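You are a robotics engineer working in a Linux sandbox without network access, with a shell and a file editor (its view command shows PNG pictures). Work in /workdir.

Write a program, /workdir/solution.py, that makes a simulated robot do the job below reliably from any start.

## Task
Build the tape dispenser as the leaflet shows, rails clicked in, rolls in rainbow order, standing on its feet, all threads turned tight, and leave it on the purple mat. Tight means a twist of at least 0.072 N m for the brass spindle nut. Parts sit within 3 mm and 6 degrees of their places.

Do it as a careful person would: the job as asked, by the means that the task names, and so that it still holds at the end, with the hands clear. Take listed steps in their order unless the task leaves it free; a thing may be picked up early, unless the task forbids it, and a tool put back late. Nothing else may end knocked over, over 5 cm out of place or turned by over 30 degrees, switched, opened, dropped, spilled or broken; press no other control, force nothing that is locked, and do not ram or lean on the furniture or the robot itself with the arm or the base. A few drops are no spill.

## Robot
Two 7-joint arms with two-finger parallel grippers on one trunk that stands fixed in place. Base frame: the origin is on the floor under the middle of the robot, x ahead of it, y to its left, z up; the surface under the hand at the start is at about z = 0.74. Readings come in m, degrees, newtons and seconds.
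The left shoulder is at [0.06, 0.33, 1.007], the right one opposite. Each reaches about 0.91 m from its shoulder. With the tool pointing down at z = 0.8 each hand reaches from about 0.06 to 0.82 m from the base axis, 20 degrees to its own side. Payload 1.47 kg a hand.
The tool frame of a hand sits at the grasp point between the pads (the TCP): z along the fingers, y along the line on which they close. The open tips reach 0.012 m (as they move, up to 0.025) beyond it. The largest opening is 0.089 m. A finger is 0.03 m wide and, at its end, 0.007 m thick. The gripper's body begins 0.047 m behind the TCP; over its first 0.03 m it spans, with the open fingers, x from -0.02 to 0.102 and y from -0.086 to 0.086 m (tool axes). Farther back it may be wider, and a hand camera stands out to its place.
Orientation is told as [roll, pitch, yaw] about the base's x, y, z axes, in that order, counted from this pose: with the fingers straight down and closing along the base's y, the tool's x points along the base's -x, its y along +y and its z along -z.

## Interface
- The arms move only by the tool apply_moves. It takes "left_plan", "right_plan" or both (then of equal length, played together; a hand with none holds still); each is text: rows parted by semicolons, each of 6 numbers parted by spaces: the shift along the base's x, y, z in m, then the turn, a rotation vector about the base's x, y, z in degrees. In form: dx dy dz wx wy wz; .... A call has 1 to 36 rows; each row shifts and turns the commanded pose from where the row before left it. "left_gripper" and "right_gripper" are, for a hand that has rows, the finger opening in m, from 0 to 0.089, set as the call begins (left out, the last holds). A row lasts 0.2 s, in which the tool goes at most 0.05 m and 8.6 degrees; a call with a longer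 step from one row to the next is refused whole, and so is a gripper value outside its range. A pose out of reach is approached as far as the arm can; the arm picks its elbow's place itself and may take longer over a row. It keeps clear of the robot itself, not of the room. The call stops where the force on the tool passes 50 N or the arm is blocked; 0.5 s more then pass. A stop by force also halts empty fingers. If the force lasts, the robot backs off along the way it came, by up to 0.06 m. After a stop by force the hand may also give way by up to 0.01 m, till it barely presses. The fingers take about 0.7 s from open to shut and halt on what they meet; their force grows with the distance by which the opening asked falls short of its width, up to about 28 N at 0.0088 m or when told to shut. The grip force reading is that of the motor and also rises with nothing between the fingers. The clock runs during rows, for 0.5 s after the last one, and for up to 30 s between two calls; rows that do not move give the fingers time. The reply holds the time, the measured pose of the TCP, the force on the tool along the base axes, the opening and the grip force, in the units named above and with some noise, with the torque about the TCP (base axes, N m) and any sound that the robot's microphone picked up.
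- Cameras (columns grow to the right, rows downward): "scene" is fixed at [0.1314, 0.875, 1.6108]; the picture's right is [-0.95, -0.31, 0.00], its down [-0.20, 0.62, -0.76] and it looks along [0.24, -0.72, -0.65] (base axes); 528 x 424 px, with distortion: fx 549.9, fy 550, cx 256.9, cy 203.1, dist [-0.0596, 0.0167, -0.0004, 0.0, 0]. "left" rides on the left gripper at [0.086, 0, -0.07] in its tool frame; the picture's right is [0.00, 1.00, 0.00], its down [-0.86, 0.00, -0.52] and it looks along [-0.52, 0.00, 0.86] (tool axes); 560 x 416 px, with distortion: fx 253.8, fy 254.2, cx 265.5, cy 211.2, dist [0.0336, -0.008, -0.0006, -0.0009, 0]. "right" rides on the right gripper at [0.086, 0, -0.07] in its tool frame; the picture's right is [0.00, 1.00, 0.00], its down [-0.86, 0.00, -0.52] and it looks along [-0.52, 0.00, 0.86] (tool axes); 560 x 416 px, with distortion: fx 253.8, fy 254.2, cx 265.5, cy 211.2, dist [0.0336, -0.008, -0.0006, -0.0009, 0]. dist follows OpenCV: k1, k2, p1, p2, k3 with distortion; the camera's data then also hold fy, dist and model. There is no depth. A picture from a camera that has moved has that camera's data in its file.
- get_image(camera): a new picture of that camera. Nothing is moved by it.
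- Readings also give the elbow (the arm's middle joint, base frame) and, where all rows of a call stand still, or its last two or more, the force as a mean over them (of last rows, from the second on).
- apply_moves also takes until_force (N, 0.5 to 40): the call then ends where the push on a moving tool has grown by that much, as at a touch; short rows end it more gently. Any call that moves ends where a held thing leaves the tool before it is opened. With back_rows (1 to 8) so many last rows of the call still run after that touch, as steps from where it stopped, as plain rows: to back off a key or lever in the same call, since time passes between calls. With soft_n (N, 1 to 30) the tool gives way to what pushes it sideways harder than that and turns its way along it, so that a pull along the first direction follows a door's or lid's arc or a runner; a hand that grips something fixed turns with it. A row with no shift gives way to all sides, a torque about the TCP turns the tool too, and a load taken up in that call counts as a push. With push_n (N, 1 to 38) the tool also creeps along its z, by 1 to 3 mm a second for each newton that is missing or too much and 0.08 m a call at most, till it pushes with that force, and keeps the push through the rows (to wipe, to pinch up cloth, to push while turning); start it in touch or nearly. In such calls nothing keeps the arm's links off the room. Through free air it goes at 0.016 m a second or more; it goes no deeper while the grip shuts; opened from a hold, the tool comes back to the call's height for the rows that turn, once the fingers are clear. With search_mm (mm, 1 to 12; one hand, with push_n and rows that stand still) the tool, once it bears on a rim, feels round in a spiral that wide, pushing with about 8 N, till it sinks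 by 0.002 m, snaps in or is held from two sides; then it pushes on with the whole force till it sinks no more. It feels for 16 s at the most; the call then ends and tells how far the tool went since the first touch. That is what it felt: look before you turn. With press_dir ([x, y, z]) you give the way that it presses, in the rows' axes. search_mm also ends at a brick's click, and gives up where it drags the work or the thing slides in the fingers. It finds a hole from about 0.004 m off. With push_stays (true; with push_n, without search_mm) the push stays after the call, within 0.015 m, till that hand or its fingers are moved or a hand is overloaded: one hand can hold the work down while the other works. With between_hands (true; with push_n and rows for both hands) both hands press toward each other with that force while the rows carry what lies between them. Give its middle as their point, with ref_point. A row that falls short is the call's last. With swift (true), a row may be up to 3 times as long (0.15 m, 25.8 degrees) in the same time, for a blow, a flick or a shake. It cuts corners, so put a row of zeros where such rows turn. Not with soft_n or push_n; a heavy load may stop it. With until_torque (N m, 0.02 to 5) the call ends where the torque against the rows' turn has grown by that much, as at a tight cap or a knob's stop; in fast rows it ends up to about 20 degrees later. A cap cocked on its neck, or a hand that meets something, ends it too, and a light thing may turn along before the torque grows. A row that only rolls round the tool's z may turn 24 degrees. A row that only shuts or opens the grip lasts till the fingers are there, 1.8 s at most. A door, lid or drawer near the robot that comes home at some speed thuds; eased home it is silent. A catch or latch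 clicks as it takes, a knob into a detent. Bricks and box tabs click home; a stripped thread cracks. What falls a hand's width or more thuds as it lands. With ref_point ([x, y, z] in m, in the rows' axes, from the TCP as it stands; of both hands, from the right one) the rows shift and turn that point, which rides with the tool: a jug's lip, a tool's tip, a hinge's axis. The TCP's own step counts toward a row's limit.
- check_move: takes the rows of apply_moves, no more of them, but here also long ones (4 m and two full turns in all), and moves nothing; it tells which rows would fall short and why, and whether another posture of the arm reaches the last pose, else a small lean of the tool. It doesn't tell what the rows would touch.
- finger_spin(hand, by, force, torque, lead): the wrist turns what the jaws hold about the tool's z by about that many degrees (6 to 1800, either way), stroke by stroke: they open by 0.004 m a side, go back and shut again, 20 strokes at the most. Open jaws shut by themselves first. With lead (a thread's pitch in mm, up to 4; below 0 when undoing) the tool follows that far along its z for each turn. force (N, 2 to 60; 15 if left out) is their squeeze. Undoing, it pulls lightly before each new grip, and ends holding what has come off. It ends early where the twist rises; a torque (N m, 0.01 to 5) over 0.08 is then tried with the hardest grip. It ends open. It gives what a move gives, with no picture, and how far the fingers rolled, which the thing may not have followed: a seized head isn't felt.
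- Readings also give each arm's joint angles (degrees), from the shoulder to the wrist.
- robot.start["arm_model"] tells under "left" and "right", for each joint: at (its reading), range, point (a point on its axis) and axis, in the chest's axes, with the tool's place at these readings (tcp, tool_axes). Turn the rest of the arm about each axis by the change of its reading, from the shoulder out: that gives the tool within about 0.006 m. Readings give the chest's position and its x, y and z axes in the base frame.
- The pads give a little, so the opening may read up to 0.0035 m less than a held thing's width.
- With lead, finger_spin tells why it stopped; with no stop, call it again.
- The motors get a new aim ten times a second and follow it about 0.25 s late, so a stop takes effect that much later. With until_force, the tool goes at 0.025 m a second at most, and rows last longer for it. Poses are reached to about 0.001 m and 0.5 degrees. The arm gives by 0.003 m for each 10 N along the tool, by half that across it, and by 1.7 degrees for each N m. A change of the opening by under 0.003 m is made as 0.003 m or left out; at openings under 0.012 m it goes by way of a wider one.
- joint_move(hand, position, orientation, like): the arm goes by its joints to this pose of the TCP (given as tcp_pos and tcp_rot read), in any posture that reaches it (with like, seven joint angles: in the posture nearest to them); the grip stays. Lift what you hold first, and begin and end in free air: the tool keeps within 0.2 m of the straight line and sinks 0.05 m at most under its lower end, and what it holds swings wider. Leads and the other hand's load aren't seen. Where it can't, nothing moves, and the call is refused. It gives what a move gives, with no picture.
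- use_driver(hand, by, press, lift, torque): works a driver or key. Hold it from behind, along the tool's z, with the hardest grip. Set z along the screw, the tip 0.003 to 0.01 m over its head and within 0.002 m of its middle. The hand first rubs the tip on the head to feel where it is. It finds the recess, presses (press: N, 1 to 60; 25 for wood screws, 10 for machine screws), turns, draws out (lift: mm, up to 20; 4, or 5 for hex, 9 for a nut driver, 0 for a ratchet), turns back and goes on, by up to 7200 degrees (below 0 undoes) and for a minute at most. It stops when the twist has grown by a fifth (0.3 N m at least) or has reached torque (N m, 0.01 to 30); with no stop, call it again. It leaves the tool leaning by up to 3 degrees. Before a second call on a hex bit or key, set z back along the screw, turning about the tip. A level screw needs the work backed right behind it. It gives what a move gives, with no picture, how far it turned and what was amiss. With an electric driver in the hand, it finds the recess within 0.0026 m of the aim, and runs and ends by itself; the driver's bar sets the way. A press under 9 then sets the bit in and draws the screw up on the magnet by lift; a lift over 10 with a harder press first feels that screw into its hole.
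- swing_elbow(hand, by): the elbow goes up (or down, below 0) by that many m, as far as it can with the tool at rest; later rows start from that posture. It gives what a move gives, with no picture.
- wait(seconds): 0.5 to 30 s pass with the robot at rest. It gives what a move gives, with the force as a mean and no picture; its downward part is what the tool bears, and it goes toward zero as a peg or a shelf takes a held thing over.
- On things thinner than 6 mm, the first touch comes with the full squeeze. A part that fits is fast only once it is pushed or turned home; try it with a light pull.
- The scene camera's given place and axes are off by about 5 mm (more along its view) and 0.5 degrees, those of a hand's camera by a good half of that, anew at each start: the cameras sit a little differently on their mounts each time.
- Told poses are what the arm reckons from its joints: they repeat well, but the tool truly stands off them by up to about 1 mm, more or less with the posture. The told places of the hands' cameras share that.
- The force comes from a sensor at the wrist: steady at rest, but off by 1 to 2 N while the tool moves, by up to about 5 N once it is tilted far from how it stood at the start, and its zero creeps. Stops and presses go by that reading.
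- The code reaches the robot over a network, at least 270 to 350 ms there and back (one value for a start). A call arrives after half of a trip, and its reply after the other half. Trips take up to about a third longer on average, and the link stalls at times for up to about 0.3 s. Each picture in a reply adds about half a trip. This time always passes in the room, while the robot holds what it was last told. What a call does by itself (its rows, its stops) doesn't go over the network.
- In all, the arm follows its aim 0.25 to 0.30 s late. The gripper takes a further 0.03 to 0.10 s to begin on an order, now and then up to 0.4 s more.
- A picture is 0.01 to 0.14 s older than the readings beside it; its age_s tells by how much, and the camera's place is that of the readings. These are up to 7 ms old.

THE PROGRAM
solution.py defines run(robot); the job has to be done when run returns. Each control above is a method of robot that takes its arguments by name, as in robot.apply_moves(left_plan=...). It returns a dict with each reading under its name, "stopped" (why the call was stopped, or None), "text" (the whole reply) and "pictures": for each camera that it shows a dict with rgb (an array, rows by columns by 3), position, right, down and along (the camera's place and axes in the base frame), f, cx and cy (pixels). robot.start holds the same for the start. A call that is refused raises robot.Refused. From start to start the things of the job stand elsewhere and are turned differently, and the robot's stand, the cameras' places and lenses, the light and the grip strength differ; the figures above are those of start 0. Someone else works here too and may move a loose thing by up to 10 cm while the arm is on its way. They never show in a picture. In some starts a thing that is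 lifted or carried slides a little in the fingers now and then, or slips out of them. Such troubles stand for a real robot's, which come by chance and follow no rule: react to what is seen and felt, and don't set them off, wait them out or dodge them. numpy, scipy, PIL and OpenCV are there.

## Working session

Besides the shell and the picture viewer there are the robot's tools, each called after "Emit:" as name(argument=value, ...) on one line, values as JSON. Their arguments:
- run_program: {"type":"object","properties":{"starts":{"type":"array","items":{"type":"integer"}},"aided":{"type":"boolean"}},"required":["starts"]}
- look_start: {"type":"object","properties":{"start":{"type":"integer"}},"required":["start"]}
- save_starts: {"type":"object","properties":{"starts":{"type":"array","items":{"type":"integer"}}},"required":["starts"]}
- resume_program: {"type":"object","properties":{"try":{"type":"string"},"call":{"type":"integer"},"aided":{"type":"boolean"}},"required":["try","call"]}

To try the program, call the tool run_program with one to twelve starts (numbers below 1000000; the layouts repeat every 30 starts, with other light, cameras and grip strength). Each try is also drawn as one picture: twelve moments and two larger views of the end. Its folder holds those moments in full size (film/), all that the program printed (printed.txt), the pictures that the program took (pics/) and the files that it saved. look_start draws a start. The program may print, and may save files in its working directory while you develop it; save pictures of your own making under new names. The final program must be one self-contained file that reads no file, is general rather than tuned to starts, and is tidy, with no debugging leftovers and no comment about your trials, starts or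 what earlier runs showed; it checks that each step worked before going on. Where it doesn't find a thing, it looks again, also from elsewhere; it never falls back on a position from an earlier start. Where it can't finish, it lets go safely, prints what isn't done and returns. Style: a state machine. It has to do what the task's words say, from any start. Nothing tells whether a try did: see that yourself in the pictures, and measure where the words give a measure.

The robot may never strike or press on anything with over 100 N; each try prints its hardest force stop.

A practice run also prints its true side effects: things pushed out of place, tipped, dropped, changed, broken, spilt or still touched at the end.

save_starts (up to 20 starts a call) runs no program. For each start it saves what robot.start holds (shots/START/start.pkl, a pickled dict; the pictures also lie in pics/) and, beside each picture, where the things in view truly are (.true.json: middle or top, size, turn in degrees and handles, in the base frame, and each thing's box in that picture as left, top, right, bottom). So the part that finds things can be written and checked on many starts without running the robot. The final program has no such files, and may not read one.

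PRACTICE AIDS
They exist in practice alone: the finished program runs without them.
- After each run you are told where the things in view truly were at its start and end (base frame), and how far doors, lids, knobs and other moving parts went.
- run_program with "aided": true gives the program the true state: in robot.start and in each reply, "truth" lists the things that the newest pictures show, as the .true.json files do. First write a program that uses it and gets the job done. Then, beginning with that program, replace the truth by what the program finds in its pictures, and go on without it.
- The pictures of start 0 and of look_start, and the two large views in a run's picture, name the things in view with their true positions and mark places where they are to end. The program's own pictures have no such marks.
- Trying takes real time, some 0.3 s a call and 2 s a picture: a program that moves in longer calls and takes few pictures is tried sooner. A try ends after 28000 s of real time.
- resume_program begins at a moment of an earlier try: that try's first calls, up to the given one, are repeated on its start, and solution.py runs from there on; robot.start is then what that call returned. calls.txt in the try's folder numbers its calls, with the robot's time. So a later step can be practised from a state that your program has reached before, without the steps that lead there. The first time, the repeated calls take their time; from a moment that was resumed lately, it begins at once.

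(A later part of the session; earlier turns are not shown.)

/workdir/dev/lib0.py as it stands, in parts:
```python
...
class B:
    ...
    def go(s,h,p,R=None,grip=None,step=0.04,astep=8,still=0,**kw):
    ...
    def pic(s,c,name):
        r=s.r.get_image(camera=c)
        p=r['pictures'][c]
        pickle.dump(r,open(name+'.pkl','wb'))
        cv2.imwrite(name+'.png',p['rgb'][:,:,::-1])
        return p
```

Emit:
run_program(starts=[0], aided=true)

```text
start 0: the program ran to its end; ended at 38 s after 33 calls; force stops 0; side effects: none; picture: runs/003_start0/film.png
truly, at the start (base frame, m): purple mat top [0.386, -0.177, 0.752], turned -88.0 degrees; dispenser frame middle [0.432, -0.179, 0.822], turned -88.0 degrees; red washi roll middle [0.386, -0.042, 0.759], turned 92.0 degrees; orange washi roll middle [0.465, 0.101, 0.759], turned 92.0 degrees; yellow washi roll middle [0.38, 0.098, 0.759], turned 92.0 degrees; green washi roll middle [0.471, -0.039, 0.759], turned 92.0 degrees; teal washi roll middle [0.468, 0.031, 0.759], turned 92.0 degrees; blue washi roll middle [0.377, 0.167, 0.759], turned 92.0 degrees; purple washi roll middle [0.462, 0.171, 0.759], turned 92.0 degrees; end plate middle [0.389, -0.36, 0.758], turned -88.0 degrees; tape rail middle [0.511, -0.395, 0.819], turned 92.0 degrees; tape rail middle [0.513, -0.45, 0.819], turned 92.0 degrees; brass spindle nut middle [0.404, -0.477, 0.759], turned 92.0 degrees; black washi roll middle [0.383, 0.028, 0.759], turned 92.0 degrees; purple project board middle [0.386, -0.177, 0.764], turned -88.0 degrees; dispenser leaflet middle [0.761, -0.065, 0.873], turned -102.0 degrees
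truly, at the end (base frame, m): purple mat top [0.386, -0.177, 0.752], turned -88.0 degrees; dispenser frame middle [0.432, -0.179, 0.822], turned -88.0 degrees; red washi roll middle [0.386, -0.042, 0.759], turned 92.0 degrees; orange washi roll middle [0.465, 0.101, 0.759], turned 92.0 degrees; yellow washi roll middle [0.38, 0.098, 0.759], turned 92.0 degrees; green washi roll middle [0.471, -0.039, 0.759], turned 92.0 degrees; teal washi roll middle [0.468, 0.031, 0.759], turned 92.0 degrees; blue washi roll middle [0.377, 0.167, 0.759], turned 92.0 degrees; purple washi roll middle [0.462, 0.171, 0.759], turned 92.0 degrees; end plate middle [0.389, -0.36, 0.758], turned -88.0 degrees; tape rail middle [0.511, -0.395, 0.819], turned 92.0 degrees; tape rail middle [0.513, -0.45, 0.819], turned 92.0 degrees; brass spindle nut middle [0.404, -0.477, 0.759], turned 92.0 degrees; purple project board middle [0.386, -0.177, 0.764], turned -88.0 degrees; black washi roll middle [0.383, 0.028, 0.759], turned 92.0 degrees; letter peg holder middle [0.57, -0.805, 0.749], turned -90.0 degrees
eft [ 0.6  -0.13  1.04] -> [0.6006, -0.1294, 1.0403] [0.2, -35.4, -12.0] F [0.5, -0.2, 0.2] T [0.03, 0.04, 0.01] w 0.0888 0.0 None t 5.8 []
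go left [ 0.59 -0.13  0.96] -> [0.59, -0.1304, 0.9597] [-0.3, -35.1, -12.2] F [-0.3, -0.4, 0.1] T [0.05, -0.05, 0.04] w 0.0888 0.1 None t 7.7 []
go left [ 0.59 -0.03  0.96] -> [0.5887, -0.0306, 0.9602] [-0.1, -34.9, -12.1] F [-0.7, -0.4, -0.4] T [0.06, -0.1, 0.05] w 0.0888 0.0 None t 9.7 []
go left [0.61 0.07 0.96] -> [0.6107, 0.0699, 0.9589] [0.2, -34.8, -12.2] F [-0.3, -0.2, 0.1] T [0.02, -0.04, 0.01] w 0.0888 0.1 None t 11.6 []
go left [0.45 0.1  1.  ] -> [0.4499, 0.0999, 1.0005] [0.2, -0.4, 0.2] F [-0.4, 0.3, 0.0] T [-0.03, -0.06, 0.0] w 0.0888 0.1 None t 14.1 []
go left [0.43 0.1  0.83] -> [0.43, 0.1003, 0.8295] [0.1, 0.1, 0.2] F [-0.1, 0.2, 0.4] T [-0.03, -0.02, 0.0] w 0.0888 0.0 None t 15.9 []
go left [0.45 0.25 1.05] -> [0.4499, 0.2506, 1.0502] [-0.2, 0.4, -0.2] F [-0.2, 0.4, -0.6] T [-0.06, -0.02, 0.0] w 0.0888 0.0 None t 18.7 []
go right [ 0.43 -0.18  0.95] -> [0.4298, -0.1805, 0.9499] [-0.2, 0.1, 0.0] F [0.0, -0.1, 0.3] T [-0.01, -0.01, 0.01] w 0.0888 0.2 None t 20.5 []
go right [ 0.36 -0.18  0.95] -> [0.3598, -0.18, 0.95] [0.2, -0.4, 0.0] F [-0.1, 0.0, 0.3] T [0.0, 0.0, 0.02] w 0.0888 0.0 None t 22.3 []
go right [ 0.36 -0.18  0.85] -> [0.3602, -0.1796, 0.8505] [0.1, -14.5, -0.3] F [-0.1, -0.2, 0.2] T [0.07, -0.03, 0.02] w 0.0888 0.0 None t 23.7 []
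go right [ 0.36 -0.18  0.95] -> [0.3597, -0.1802, 0.95] [0.1, -0.5, 0.5] F [-0.4, 0.3, 0.0] T [-0.05, -0.07, 0.01] w 0.0888 0.0 None t 25.6 []
go right [ 0.41 -0.36  0.95] -> [0.4101, -0.36, 0.9499] [-0.1, 0.1, 0.0] F [-0.3, 0.2, 0.0] T [-0.04, -0.04, -0.01] w 0.0888 0.1 None t 27.6 []
go right [ 0.41 -0.36  0.8 ] -> [0.4102, -0.3601, 0.8003] [-0.2, 0.2, 0.0] F [0.1, 0.3, 0.1] T [-0.05, 0.02, 0.01] w 0.0888 0.0 None t 29.3 []
go right [ 0.42  -0.477  0.8  ] -> [0.4204, -0.4771, 0.7997] [0.4, 0.2, -0.2] F [-0.2, 0.7, -0.2] T [-0.11, -0.02, 0.0] w 0.0888 0.0 None t 31.2 []
go right [ 0.44 -0.42  0.86] -> [0.4395, -0.4188, 0.8601] [-0.5, -25.4, -0.1] F [0.4, 0.2, 0.2] T [-0.01, 0.06, -0.01] w 0.0888 0.1 None t 33.4 []
go right [ 0.44 -0.42  0.95] -> [0.4406, -0.4204, 0.9507] [0.3, 0.0, 0.1] F [-0.1, 0.0, 0.1] T [-0.01, -0.02, 0.0] w 0.0888 0.0 None t 35.6 []
go right [ 0.53 -0.42  0.92] -> [0.5302, -0.4206, 0.9198] [0.3, 0.3, 0.0] F [-0.1, 0.3, -0.2] T [-0.03, -0.04, 0.01] w 0.0888 0.0 None t 37.1 []
taken dict_keys(['stopped', 'text', 'taken', 'truth', 'pictures'])
```

```bash
cd /workdir && ls runs/003_start0 runs/003_start0/*/ && head -40 runs/003_start0/printed.txt && cat runs/003_start0/calls.txt | head -8
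```

```text
runs/003_start0:
calls.txt
film
film.png
frame_a.pkl
frame_a.png
frame_b.pkl
frame_b.png
leaf_a.pkl
leaf_a.png
leaf_b.pkl
leaf_b.png
leaf_c.pkl
leaf_c.png
leaf_d.pkl
leaf_d.png
leaf_e.pkl
leaf_e.png
leaf_f.pkl
leaf_f.png
nut.pkl
nut.png
pics
plate.pkl
plate.png
printed.txt
rails_a.pkl
rails_a.png
rails_b.pkl
rails_b.png
rolls.pkl
rolls.png
solution.py

runs/003_start0/film/:
00_0s.png
01_6s.png
02_6s.png
03_12s.png
04_19s.png
05_24s.png
06_24s.png
07_29s.png
08_36s.png
09_38s.png
10_38s.png
11_38s.png

runs/003_start0/pics/:
000_left.json
000_left.png
000_right.json
000_right.png
000_scene.json
000_scene.png
002_left.json
002_left.png
004_left.json
004_left.png
007_left.json
007_left.png
009_left.json
009_left.png
011_left.json
011_left.png
014_left.json
014_left.png
017_left.json
017_left.png
021_right.json
021_right.png
025_right.json
025_right.png
030_right.json
030_right.png
032_right.json
032_right.png
034_right.json
034_right.png
038_right.json
038_right.png
039_scene.json
039_scene.png
go left [0.5  0.02 1.05] -> [0.5001, 0.0194, 1.0505] [0.1, -24.7, -11.9] F [-0.4, -0.3, 0.0] T [0.05, -0.05, 0.02] w 0.0888 0.1 None t 1.5 []
time: 1.5
left_tcp_pos: [0.5001, 0.0194, 1.0505]
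left_tcp_rot: [0.1, -24.7, -11.9]
left_wrist_force: [-0.4, -0.3, 0.0]
left_torque: [0.05, -0.05, 0.02]
left_width: 0.0888
left_grip_force: 0.1
left_joint angles: [30.6, -4.6, 7.9, 116.3, -14.1, 46.9, -145.5]
left_elbow: [0.0801, 0.309, 1.3032]
right_tcp_pos: [0.3935, -0.2913, 1.0647]
right_tcp_rot: [0.0, 0.0, 0.1]
right_wrist_force: [0.0, -0.1, 0.1]
right_torque: [0.02, 0.0, 0.0]
right_width: 0.0888
right_grip_force: 0.1
right_joint angles: [60.6, -38.9, -38.4, 126.0, -23.1, 86.6, -149.7]
right_elbow: [0.0139, -0.4791, 1.261]
left joints allow a turn about the tool's z of: [30.0, -320.0]
chest position: [0.0001, -0.0, 1.0071]
chest axes: [[1.0, 0.0, 0.0], [0.0, 1.0, 0.0], [0.0, 0.0, 1.0]]
dict_keys(['stopped', 'text', 'time', 'left_tcp_pos', 'left_tcp_rot', 'left_wrist_force', 'left_torque', 'left_width', 'left_grip_force', 'left_joint angles', 'left_elbow', 'right_tcp_pos', 'right_tcp_rot', 'right_wrist_force', 'right_torque', 'right_width', 'right_grip_force', 'right_joint angles', 'right_elbow', "left joints allow a turn about the tool's z of", 'chest position', 'chest axes', 'truth', 'pictures'])
go left [0.6  0.05 1.04] -> [0.6, 0.0503, 1.0401] [-0.1, -35.0, -11.9] F [-0.6, -0.5, 0.2] T [0.07, -0.07, 0.06] w 0.0888 0.1 None t 3.5 []
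go left [ 0.6  -0.13  1.04] -> [0.6006, -0.1294, 1.0403] [0.2, -35.4, -12.0] F [0.5, -0.2, 0.2] T [0.03, 0.04, 0.01] w 0.0888 0.0 None t 5.8 []
go left [ 0.59 -0.13  0.96] -> [0.59, -0.1304, 0.9597] [-0.3, -35.1, -12.2] F [-0.3, -0.4, 0.1] T [0.05, -0.05, 0.04] w 0.0888 0.1 None t 7.7 []
go left [ 0.59 -0.03  0.96] -> [0.5887, -0.0306, 0.9602] [-0.1, -34.9, -12.1] F [-0.7, -0.4, -0.4] T [0.06, -0.1, 0.05] w 0.0888 0.0 None t 9.7 []
go left [0.61 0.07 0.96] -> [0.6107, 0.0699, 0.9589] [0.2, -34.8, -12.2] F [-0.3, -0.2, 0.1] T [0.02, -0.04, 0.01] w 0.0888 0.1 None t 11.6 []
go left [0.45 0.1  1.  ] -> [0.4499, 0.0999, 1.0005] [0.2, -0.4, 0.2] F [-0.4, 0.3, 0.0] T [-0.03, -0.06, 0.0] w 0.0888 0.1 None t 14.1 []
go left [0.43 0.1  0.83] -> [0.43, 0.1003, 0.8295] [0.1, 0.1, 0.2] F [-0.1, 0.2, 0.4] T [-0.03, -0.02, 0.0] w 0.0888 0.0 None t 15.9 []
go left [0.45 0.25 1.05] -> [0.4499, 0.2506, 1.0502] [-0.2, 0.4, -0.2] F [-0.2, 0.4, -0.6] T [-0.06, -0.02, 0.0] w 0.0888 0.0 None t 18.7 []
go right [ 0.43 -0.18  0.95] -> [0.4298, -0.1805, 0.9499] [-0.2, 0.1, 0.0] F [0.0, -0.1, 0.3] T [-0.01, -0.01, 0.01] w 0.0888 0.2 None t 20.5 []
go right [ 0.36 -0.18  0.95] -> [0.3598, -0.18, 0.95] [0.2, -0.4, 0.0] F [-0.1, 0.0, 0.3] T [0.0, 0.0, 0.02] w 0.0888 0.0 None t 22.3 []
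go right [ 0.36 -0.18  0.85] -> [0.3602, -0.1796, 0.8505] [0.1, -14.5, -0.3] F [-0.1, -0.2, 0.2] T [0.07, -0.03, 0.02] w 0.0888 0.0 None t 23.7 []
go right [ 0.36 -0.18  0.95] -> [0.3597, -0.1802, 0.95] [0.1, -0.5, 0.5] F [-0.4, 0.3, 0.0] T [-0.05, -0.07, 0.01] w 0.0888 0.0 None t 25.6 []
go right [ 0.41 -0.36  0.95] -> [0.4101, -0.36, 0.9499] [-0.1, 0.1, 0.0] F [-0.3, 0.2, 0.0] T [-0.04, -0.04, -0.01] w 0.0888 0.1 None t 27.6 []
go right [ 0.41 -0.36  0.8 ] -> [0.4102, -0.3601, 0.8003] [-0.2, 0.2, 0.0] F [0.1, 0.3, 0.1] T [-0.05, 0.02, 0.01] w 0.0888 0.0 None t 29.3 []
go right [ 0.42  -0.477  0.8  ] -> [0.4204, -0.4771, 0.7997] [0.4, 0.2, -0.2] F [-0.2, 0.7, -0.2] T [-0.11, -0.02, 0.0] w 0.0888 0.0 None t 31.2 []
go right [ 0.44 -0.42  0.86] -> [0.4395, -0.4188, 0.8601] [-0.5, -25.4, -0.1] F [0.4, 0.2, 0.2] T [-0.01, 0.06, -0.01] w 0.0888 0.1 None t 33.4 []
go right [ 0.44 -0.42  0.95] -> [0.4406, -0.4204, 0.9507] [0.3, 0.0, 0.1] F [-0.1, 0.0, 0.1] T [-0.01, -0.02, 0.0] w 0.0888 0.0 None t 35.6 []
go right [ 0.53 -0.42  0.92] -> [0.5302, -0.4206, 0.9198] [0.3, 0.3, 0.0] F [-0.1, 0.3, -0.2] T [-0.03, -0.04, 0.01] w 0.0888 0.0 None t 37.1 []
1 1.5 s apply_moves
2 1.8 s get_image
3 3.5 s apply_moves
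4 3.8 s get_image
5 5.8 s apply_moves
6 6.1 s get_image
7 7.7 s apply_moves
8 8.1 s get_image
```

```bash
cd /workdir/runs/003_start0 && python3 -c "
import cv2,numpy as np
def L(n,s=2): return cv2.resize(cv2.imread(n+'.png')[::-1,::-1],None,fx=s,fy=s,interpolation=cv2.INTER_CUBIC)
cv2.imwrite('/tmp/a.png',np.vstack([np.hstack([L('leaf_b',1.7),L('leaf_c',1.7)]),np.hstack([L('leaf_f',1.7),L('leaf_d',1.7)])]))
cv2.imwrite('/tmp/b.png',np.vstack([np.hstack([L('rolls',1.2),L('frame_a',1.2),L('frame_b',1.2)]),np.hstack([L('plate',1.2),L('nut',1.2),L('rails_a',1.2)])]))
"
```

```text
(no output)
```

View /tmp/a.png

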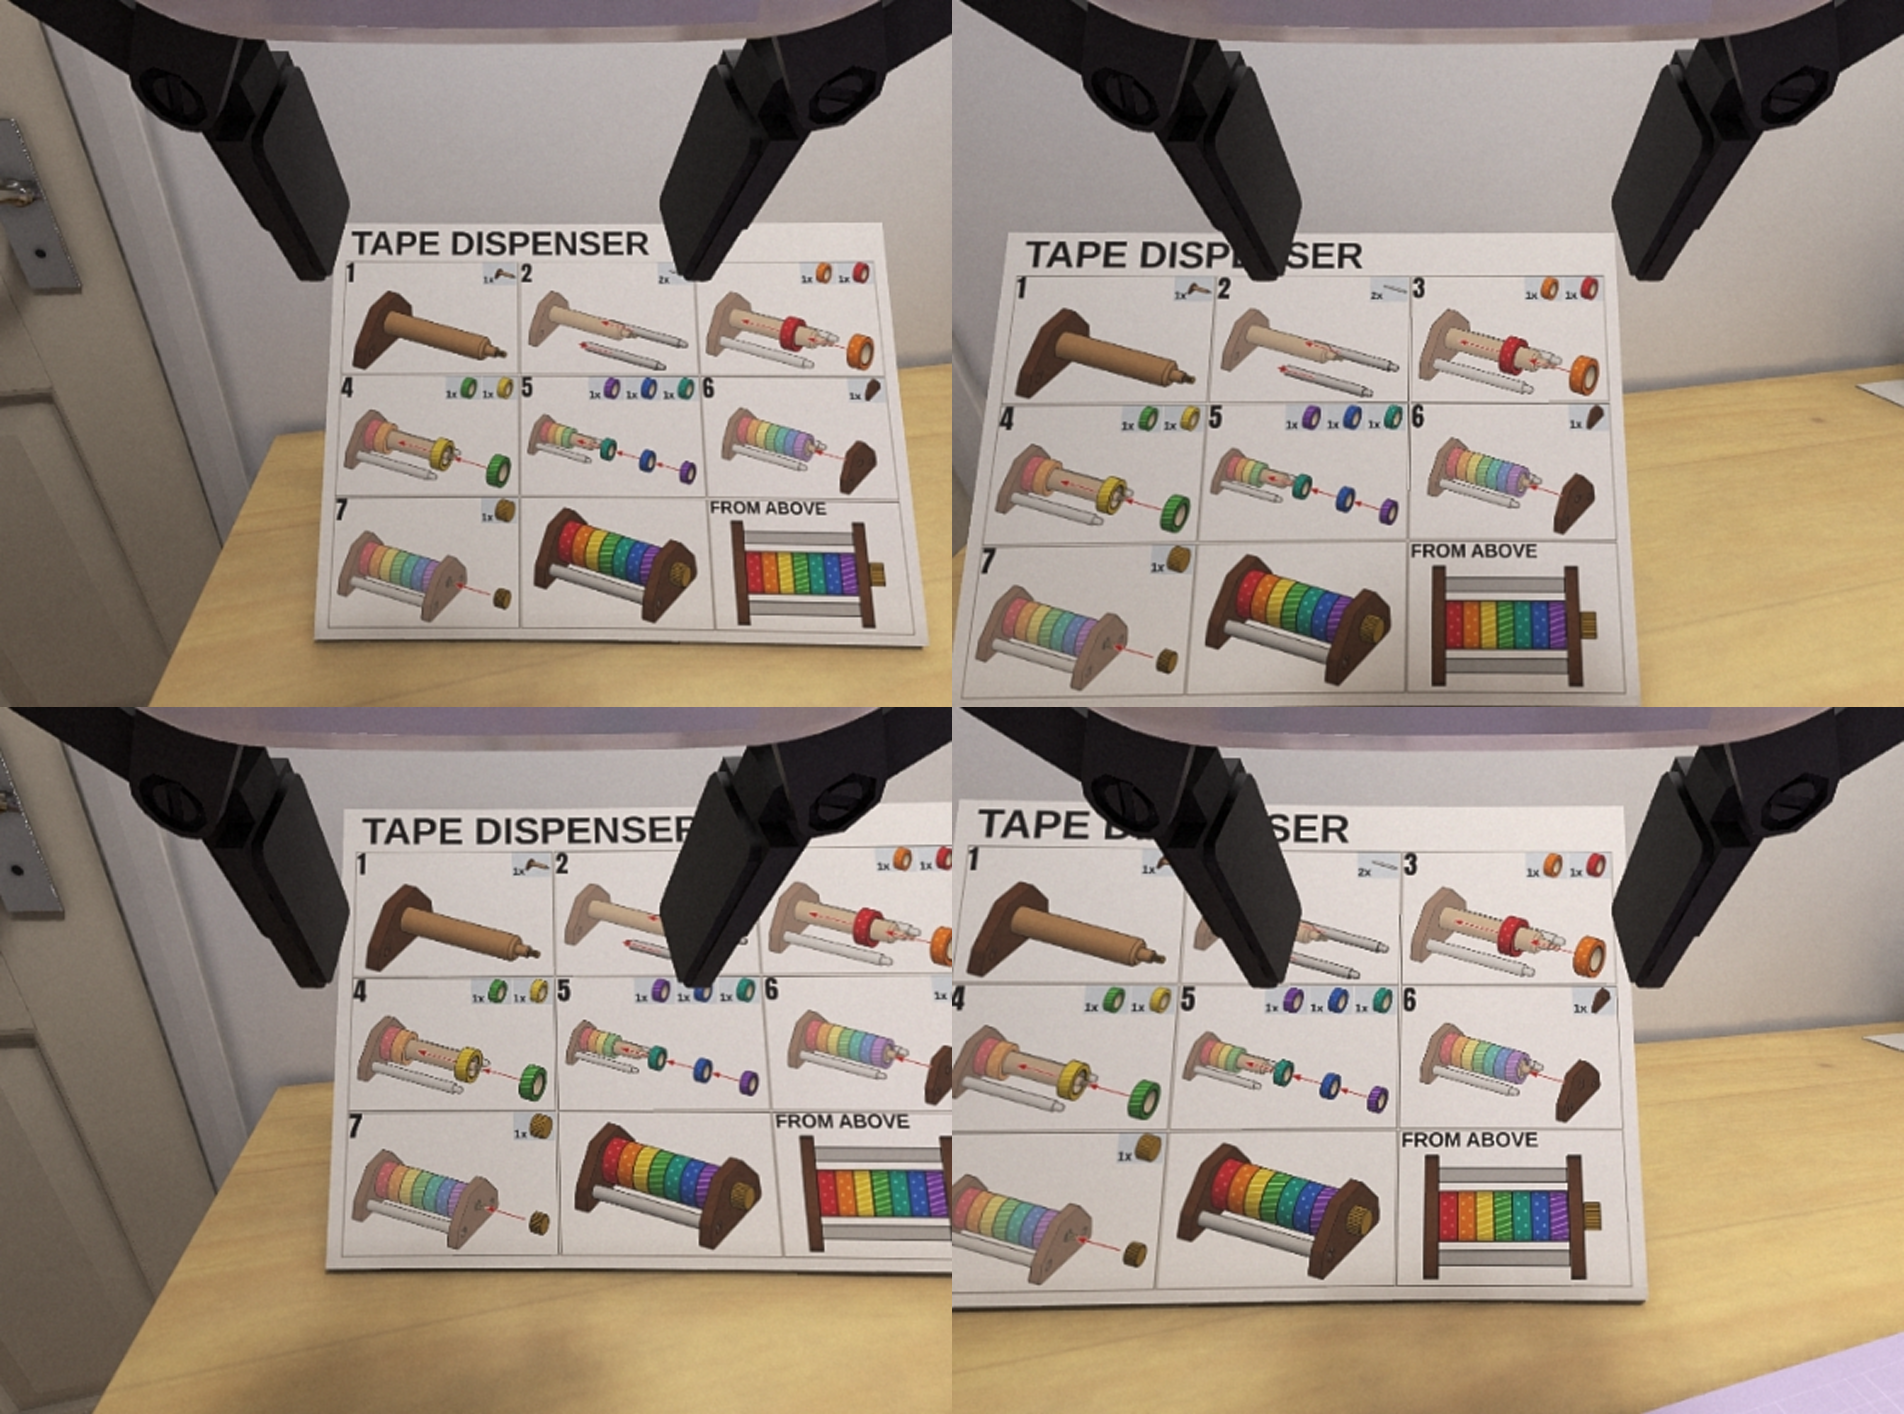

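View /tmp/b.png

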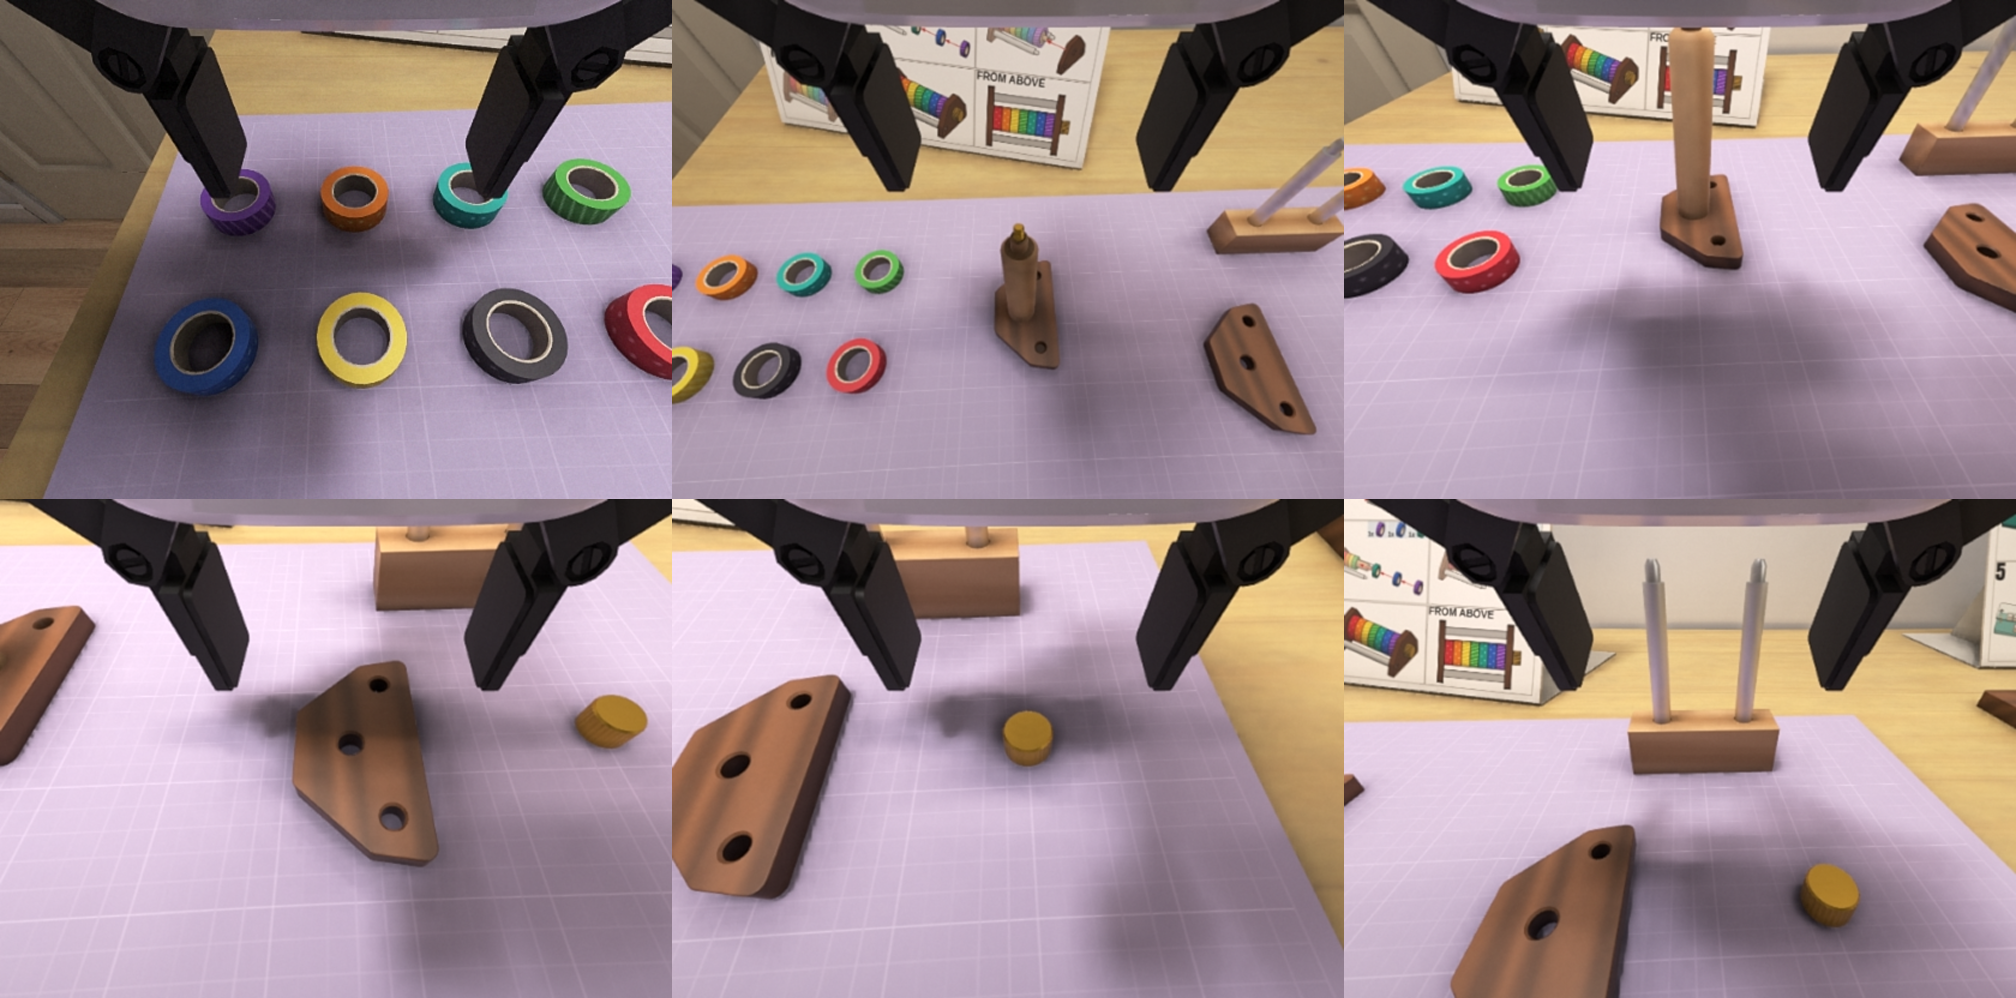

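```bash
cd /workdir && python3 - <<'E'
import pickle,numpy as np
for s in range(0,30,2):
    d=pickle.load(open(f'shots/{s}/start.pkl','rb'))
    print(s,d['chest position'],d['left_tcp_pos'],d['left_tcp_rot'],d['right_tcp_pos'],d['right_tcp_rot'],d['left_joint angles'][-1],d['right_joint angles'][-1],d['left_width'])
    p=d['pictures']
    print('    ',[ (c,p[c]['rgb'].shape[:2],p[c]['f'],p[c]['cx'],p[c]['cy']) for c in p], p['scene']['position'], np.round(p['left']['position']-d['left_tcp_pos'],4), p['left']['along'], np.round(p['right']['position']-d['right_tcp_pos'],4))
E
cat > dev/e2.py <<'E'
def run(robot):
    b=B(robot)
    b.go('left',[0.40,0.35,1.05],[0,0,0])
    k=0
    def shot(p,r,c='right',via=None):
        nonlocal k
        b.go(c,p,r)
        b.pic(c,'v%02d'%k); pickle.dump(b.last,open('r%02d.pkl'%k,'wb')); k+=1
        print(b.last[c+'_joint angles'])
    for yaw in (20,-30,-90,-150,-200): shot([0.432,-0.179,0.93],[0,0,yaw]) if False else None
    r=robot.check_move(right_plan='0 0 0 0 0 90'); print(r['text'])
    r=robot.check_move(right_plan='0 0 0 0 0 -90'); print(r['text'])
    r=robot.check_move(right_plan='0.5 0 0 0 0 0'); print(r)
    for yaw in (-20,40,100,160): shot([0.432,-0.179,0.93],[0,0,yaw])
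    for yaw in (160,100,40,-20): shot([0.389,-0.36,0.93 if yaw==160 else 0.82],[0,0,yaw])
    shot([0.404,-0.477,0.80],[0,0,0])
    shot([0.404,-0.477,0.80],[0,0,60])
    b.go('right',[0.404,-0.477,0.93],[0,0,0])
    for yaw in (0,80,160): shot([0.512,-0.42,0.93],[0,0,yaw])
    b.go('right',[0.43,-0.3,0.97],[0,0,0])
    shot([0.40,-0.42,0.90],[0,-40,0])
    b.go('right',[0.40,-0.179,0.97],[0,-40,0])
    shot([0.40,-0.179,0.92],[0,-45,0])
    b.go('right',[0.40,-0.179,0.97],[0,0,0])
    b.go('right',[0.40,-0.4,1.05],[0,0,0])
    shot([0.43,0.10,0.84],[0,0,0],'left')
    shot([0.43,0.10,0.84],[0,0,-90],'left')
    shot([0.43,0.10,0.84],[-45,0,-90],'left') if False else None
E
cat dev/lib0.py dev/e2.py > solution.py
```

```text
0 [0.0001, -0.0, 1.0071] [0.4492, 0.1112, 1.0489] [0.0, 0.0, 0.0] [0.3935, -0.2913, 1.0647] [0.0, 0.0, 0.1] -150.8 -149.7 0.0888
     [('scene', (424, 528), 549.9, 256.9, 203.1), ('right', (416, 560), 253.8, 265.5, 211.2), ('left', (416, 560), 253.8, 265.5, 211.2)] [0.1314 0.875  1.6108] [-0.0858  0.      0.07  ] [ 5.155e-01 -5.000e-04 -8.569e-01] [-0.0861 -0.0004  0.0698]
2 [0.0001, 0.0001, 1.007] [0.4384, 0.1484, 1.0413] [0.0, 0.0, 0.1] [0.3687, -0.1323, 1.083] [0.0, 0.0, 0.0] -151.9 -138.9 0.0887
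     [('scene', (424, 528), 549.9, 256.9, 203.1), ('right', (416, 560), 253.8, 265.5, 211.2), ('left', (416, 560), 253.8, 265.5, 211.2)] [ 0.221  -1.0918  1.6664] [-0.0857  0.0003  0.0702] [ 5.177e-01 -6.000e-04 -8.556e-01] [-0.0857 -0.0005  0.07  ]
4 [-0.0003, -0.0001, 1.007] [0.4986, 0.3541, 1.035] [0.0, 0.0, 0.1] [0.4525, -0.0975, 1.0444] [0.0, 0.0, 0.0] 154.6 -149.7 0.089
     [('scene', (424, 528), 466.1, 256.9, 203.1), ('right', (416, 560), 253.8, 265.5, 211.2), ('left', (416, 560), 253.8, 265.5, 211.2)] [ 0.2345 -0.7788  1.3994] [-0.0867 -0.0004  0.07  ] [ 0.5176  0.     -0.8556] [-0.0865  0.0005  0.0703]
6 [0.0001, -0.0001, 1.007] [0.4404, 0.1424, 1.0613] [0.0, 0.0, 0.0] [0.4074, -0.2197, 1.0928] [0.1, 0.1, 0.0] -150.4 -138.9 0.0888
     [('scene', (424, 528), 549.9, 256.9, 203.1), ('right', (416, 560), 253.8, 265.5, 211.2), ('left', (416, 560), 253.8, 265.5, 211.2)] [ 0.1863 -0.7835  1.4992] [-0.0862  0.0001  0.0702] [ 0.5163 -0.001  -0.8565] [-0.0857  0.0002  0.07  ]
8 [-0.0, 0.0, 1.0069] [0.4106, 0.2146, 1.0664] [-0.1, -0.1, 0.2] [0.4377, -0.1508, 1.0033] [0.0, 0.0, 0.0] -145.6 -141.4 0.0889
     [('scene', (424, 528), 410.4, 256.9, 203.1), ('right', (416, 560), 253.8, 265.5, 211.2), ('left', (416, 560), 253.8, 265.5, 211.2)] [ 0.4669 -0.6317  1.601 ] [-0.0865  0.0001  0.07  ] [ 0.5194  0.0022 -0.8545] [-0.0862  0.0002  0.0697]
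10 [-0.0001, -0.0, 1.0072] [0.463, 0.0223, 1.0435] [0.0, 0.0, 0.1] [0.3986, -0.3717, 1.0935] [0.0, -0.1, 0.0] -141.5 147.8 0.0887
     [('scene', (424, 528), 549.9, 256.9, 203.1), ('right', (416, 560), 253.8, 265.5, 211.2), ('left', (416, 560), 253.8, 265.5, 211.2)] [-0.1321 -0.8516  1.3722] [-0.086   0.      0.0699] [ 0.5171  0.0026 -0.8559] [-0.0863 -0.0003  0.0695]
12 [-0.0001, -0.0003, 1.0069] [0.3589, 0.1563, 1.086] [0.0, 0.0, 0.0] [0.4312, -0.168, 1.0027] [0.0, 0.1, 0.0] -138.5 -140.1 0.0887
     [('scene', (424, 528), 549.9, 256.9, 203.1), ('right', (416, 560), 253.8, 265.5, 211.2), ('left', (416, 560), 253.8, 265.5, 211.2)] [-0.0081  0.7748  2.2476] [-0.0858 -0.0006  0.0701] [ 0.5168  0.0013 -0.8561] [-0.0866 -0.0004  0.07  ]
14 [0.0, -0.0, 1.0071] [0.4398, 0.1437, 1.044] [0.0, 0.0, 0.0] [0.4293, -0.1747, 1.0646] [0.0, -0.1, -0.2] -151.6 -139.2 0.0887
     [('scene', (424, 528), 513.5, 256.9, 203.1), ('right', (416, 560), 253.8, 265.5, 211.2), ('left', (416, 560), 253.8, 265.5, 211.2)] [ 0.361  -0.8915  1.3727] [-0.0856 -0.0001  0.0699] [ 0.5165 -0.001  -0.8563] [-0.0863  0.      0.0698]
16 [-0.0002, -0.0, 1.0071] [0.4295, 0.1713, 1.029] [0.1, 0.0, 0.1] [0.4204, -0.1945, 1.0145] [-0.1, 0.0, -0.1] -150.1 -145.7 0.0889
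     [('scene', (424, 528), 549.9, 256.9, 203.1), ('right', (416, 560), 253.8, 265.5, 211.2), ('left', (416, 560), 253.8, 265.5, 211.2)] [ 0.0985 -0.7817  1.4584] [-0.0866 -0.0006  0.0701] [ 0.5193  0.0022 -0.8545] [-0.0865  0.0002  0.0699]
18 [0.0, 0.0001, 1.007] [0.4553, 0.0831, 1.041] [0.0, 0.0, 0.1] [0.4514, -0.2402, 1.0102] [0.3, 0.0, 0.1] -148.2 -138.0 0.0888
     [('scene', (424, 528), 549.9, 256.9, 203.1), ('right', (416, 560), 253.8, 265.5, 211.2), ('left', (416, 560), 253.8, 265.5, 211.2)] [ 0.2471 -0.8806  1.4774] [-0.0856 -0.0001  0.07  ] [ 0.5183  0.0012 -0.8552] [-0.086  -0.0009  0.0699]
20 [0.0, 0.0, 1.0069] [0.4023, 0.2287, 1.0303] [0.1, 0.1, 0.1] [0.4416, -0.1409, 1.0345] [-0.2, -0.1, 0.0] -156.5 -141.9 0.0888
     [('scene', (424, 528), 513.7, 256.9, 203.1), ('right', (416, 560), 253.8, 265.5, 211.2), ('left', (416, 560), 253.8, 265.5, 211.2)] [ 0.0614 -0.8539  1.2164] [-0.086   0.0004  0.0704] [ 0.5153  0.0011 -0.8571] [-0.0861  0.0003  0.07  ]
22 [0.0, -0.0, 1.007] [0.459, 0.0577, 1.0142] [0.0, 0.0, 0.0] [0.3979, -0.2365, 1.0616] [0.1, 0.0, 0.0] -145.5 -145.5 0.0888
     [('scene', (424, 528), 549.9, 256.9, 203.1), ('right', (416, 560), 253.8, 265.5, 211.2), ('left', (416, 560), 253.8, 265.5, 211.2)] [ 0.261  -1.0405  1.8372] [-0.0866 -0.0004  0.0703] [ 5.164e-01  2.000e-04 -8.563e-01] [-0.087   0.0002  0.0699]
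24 [0.0, -0.0, 1.0071] [0.3679, 0.1345, 1.0869] [0.0, 0.0, 0.1] [0.4213, -0.1917, 1.0097] [0.0, 0.0, 0.0] -138.6 -138.7 0.0888
     [('scene', (424, 528), 477.9, 256.9, 203.1), ('right', (416, 560), 253.8, 265.5, 211.2), ('left', (416, 560), 253.8, 265.5, 211.2)] [ 0.3208 -0.2432  1.819 ] [-0.0868  0.0001  0.0694] [ 5.169e-01  2.000e-04 -8.561e-01] [-0.0859 -0.0004  0.0702]
26 [0.0, 0.0, 1.0069] [0.4524, 0.0973, 0.9915] [0.0, 0.0, 0.0] [0.4334, -0.2754, 1.0858] [-0.2, 0.0, 0.1] -149.4 -141.9 0.0888
     [('scene', (424, 528), 402.7, 256.9, 203.1), ('right', (416, 560), 253.8, 265.5, 211.2), ('left', (416, 560), 253.8, 265.5, 211.2)] [0.3873 0.6491 1.4522] [-0.0866  0.0003  0.07  ] [ 5.178e-01  6.000e-04 -8.555e-01] [-0.0859  0.0004  0.0701]
28 [-0.0001, -0.0001, 1.007] [0.4352, 0.1576, 1.0236] [0.0, 0.0, 0.1] [0.5695, -0.2692, 0.9985] [0.0, 0.0, 0.1] -152.5 -148.0 0.0888
     [('scene', (424, 528), 549.9, 256.9, 203.1), ('right', (416, 560), 253.8, 265.5, 211.2), ('left', (416, 560), 253.8, 265.5, 211.2)] [ 0.1847 -0.7483  1.9466] [-0.0863  0.0004  0.0702] [ 5.177e-01  8.000e-04 -8.555e-01] [-0.0858  0.      0.0699]
```

Emit:
run_program(starts=[0])

```text
start 0: the program ran to its end; ended at 58 s after 43 calls; force stops 0; side effects: none; picture: runs/004_start0/film.png
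truly, at the start (base frame, m): purple mat top [0.386, -0.177, 0.752], turned -88.0 degrees; dispenser frame middle [0.432, -0.179, 0.822], turned -88.0 degrees; red washi roll middle [0.386, -0.042, 0.759], turned 92.0 degrees; orange washi roll middle [0.465, 0.101, 0.759], turned 92.0 degrees; yellow washi roll middle [0.38, 0.098, 0.759], turned 92.0 degrees; green washi roll middle [0.471, -0.039, 0.759], turned 92.0 degrees; teal washi roll middle [0.468, 0.031, 0.759], turned 92.0 degrees; blue washi roll middle [0.377, 0.167, 0.759], turned 92.0 degrees; purple washi roll middle [0.462, 0.171, 0.759], turned 92.0 degrees; end plate middle [0.389, -0.36, 0.758], turned -88.0 degrees; tape rail middle [0.511, -0.395, 0.819], turned 92.0 degrees; tape rail middle [0.513, -0.45, 0.819], turned 92.0 degrees; brass spindle nut middle [0.404, -0.477, 0.759], turned 92.0 degrees; black washi roll middle [0.383, 0.028, 0.759], turned 92.0 degrees; purple project board middle [0.386, -0.177, 0.764], turned -88.0 degrees; dispenser leaflet middle [0.761, -0.065, 0.873], turned -102.0 degrees
truly, at the end (base frame, m): purple mat top [0.386, -0.177, 0.752], turned -88.0 degrees; dispenser frame middle [0.432, -0.179, 0.822], turned -88.0 degrees; red washi roll middle [0.386, -0.042, 0.759], turned 92.0 degrees; orange washi roll middle [0.465, 0.101, 0.759], turned 92.0 degrees; yellow washi roll middle [0.38, 0.098, 0.759], turned 92.0 degrees; green washi roll middle [0.471, -0.039, 0.759], turned 92.0 degrees; teal washi roll middle [0.468, 0.031, 0.759], turned 92.0 degrees; blue washi roll middle [0.377, 0.167, 0.759], turned 92.0 degrees; purple washi roll middle [0.462, 0.171, 0.759], turned 92.0 degrees; end plate middle [0.389, -0.36, 0.758], turned -88.0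 degrees; tape rail middle [0.511, -0.395, 0.819], turned 92.0 degrees; tape rail middle [0.513, -0.45, 0.819], turned 92.0 degrees; brass spindle nut middle [0.404, -0.477, 0.759], turned 92.0 degrees; black washi roll middle [0.383, 0.028, 0.759], turned 92.0 degrees; purple project board middle [0.386, -0.177, 0.764], turned -88.0 degrees; dispenser leaflet middle [0.761, -0.065, 0.873], turned -102.0 degrees
0.5, -109.5]
go right [ 0.404 -0.477  0.8  ] -> [0.404, -0.4775, 0.7998] [0.1, 0.1, 0.4] F [0.1, 0.4, 0.4] T [-0.05, 0.01, 0.0] w 0.0888 0.0 None t 24.8 []
[70.4, -97.5, -81.3, 140.7, -87.8, 101.3, -149.6]
go right [ 0.404 -0.477  0.8  ] -> [0.4044, -0.4771, 0.7997] [0.0, 0.0, 26.1] F [-0.1, 0.0, 0.0] T [-0.01, 0.0, -0.01] w 0.0888 0.1 None t 27.0 []
[70.6, -98.3, -81.1, 140.8, -88.3, 102.1, -175.2]
go right [ 0.404 -0.477  0.93 ] -> [0.4036, -0.4767, 0.9307] [0.2, 0.1, -0.1] F [-0.1, 0.1, 0.1] T [-0.04, -0.01, 0.0] w 0.0888 0.2 None t 29.1 []
go right [ 0.512 -0.42   0.93 ] -> [0.5128, -0.4205, 0.9291] [0.1, 0.2, 0.0] F [-0.1, -0.1, -0.2] T [0.0, -0.02, 0.0] w 0.0888 0.1 None t 30.9 []
[98.0, -81.0, -69.7, 115.7, -72.5, 104.1, -142.5]
go right [ 0.512 -0.42   0.93 ] -> [0.5113, -0.4202, 0.9301] [-0.2, -0.2, 36.6] F [-0.2, -0.5, -0.4] T [0.04, -0.03, 0.0] w 0.0888 0.1 None t 33.6 []
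[111.6, -106.3, -52.6, 115.4, -90.5, 130.1, -175.5]
go right [ 0.512 -0.42   0.93 ] -> [0.5113, -0.4202, 0.9302] [-0.2, -0.1, 36.5] F [-0.2, -0.2, -0.1] T [0.01, -0.03, 0.01] w 0.0888 0.0 None t 35.1 []
[111.6, -106.2, -52.6, 115.4, -90.5, 130.2, -175.3]
go right [ 0.43 -0.3   0.97] -> [0.4293, -0.3003, 0.97] [0.2, -0.2, -0.4] F [0.3, -0.6, 0.0] T [0.06, 0.04, -0.01] w 0.0888 0.1 None t 37.5 []
go right [ 0.4  -0.42  0.9 ] -> [0.4001, -0.4195, 0.9005] [-0.4, -40.0, 0.5] F [-0.6, -0.6, 0.1] T [0.09, -0.07, 0.08] w 0.0888 0.1 None t 39.3 []
[39.8, -112.7, -81.0, 171.1, -104.1, 78.5, -152.3]
go right [ 0.4   -0.179  0.97 ] -> [0.4008, -0.1794, 0.9691] [0.3, -39.9, -0.1] F [0.0, -0.2, 0.3] T [0.05, 0.03, 0.04] w 0.0888 0.0 None t 43.0 []
go right [ 0.4   -0.179  0.92 ] -> [0.3988, -0.1792, 0.9195] [-0.1, -45.1, 0.0] F [-0.7, 0.2, -0.2] T [0.03, -0.06, 0.02] w 0.0888 0.2 None t 44.3 []
[94.8, -68.1, -58.2, 166.8, -101.3, 75.1, -84.2]
go right [ 0.4   -0.179  0.97 ] -> [0.4007, -0.1793, 0.9707] [0.0, 0.2, 0.4] F [0.2, 0.1, 0.7] T [-0.06, 0.03, 0.01] w 0.0888 0.1 None t 46.8 []
go right [ 0.4  -0.4   1.05] -> [0.4009, -0.3986, 1.0495] [0.0, 0.0, 0.0] F [-0.1, -0.1, -0.1] T [0.0, -0.01, 0.0] w 0.0888 0.0 None t 49.6 []
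go left [0.43 0.1  0.84] -> [0.4302, 0.1004, 0.8403] [0.0, 0.0, 0.0] F [-0.5, 0.6, 0.1] T [-0.08, -0.08, 0.0] w 0.0888 0.0 None t 53.0 []
[30.4, 4.7, 1.4, 134.3, -0.2, 41.0, -148.0]
go left [0.43 0.1  0.84] -> [0.4294, 0.1002, 0.8386] [0.0, 0.1, -78.9] F [-0.3, 0.3, 0.2] T [-0.04, -0.05, 0.0] w 0.0888 0.0 None t 57.8 []
[-40.4, 105.3, 109.2, 127.1, -91.2, 114.4, -175.0]
```

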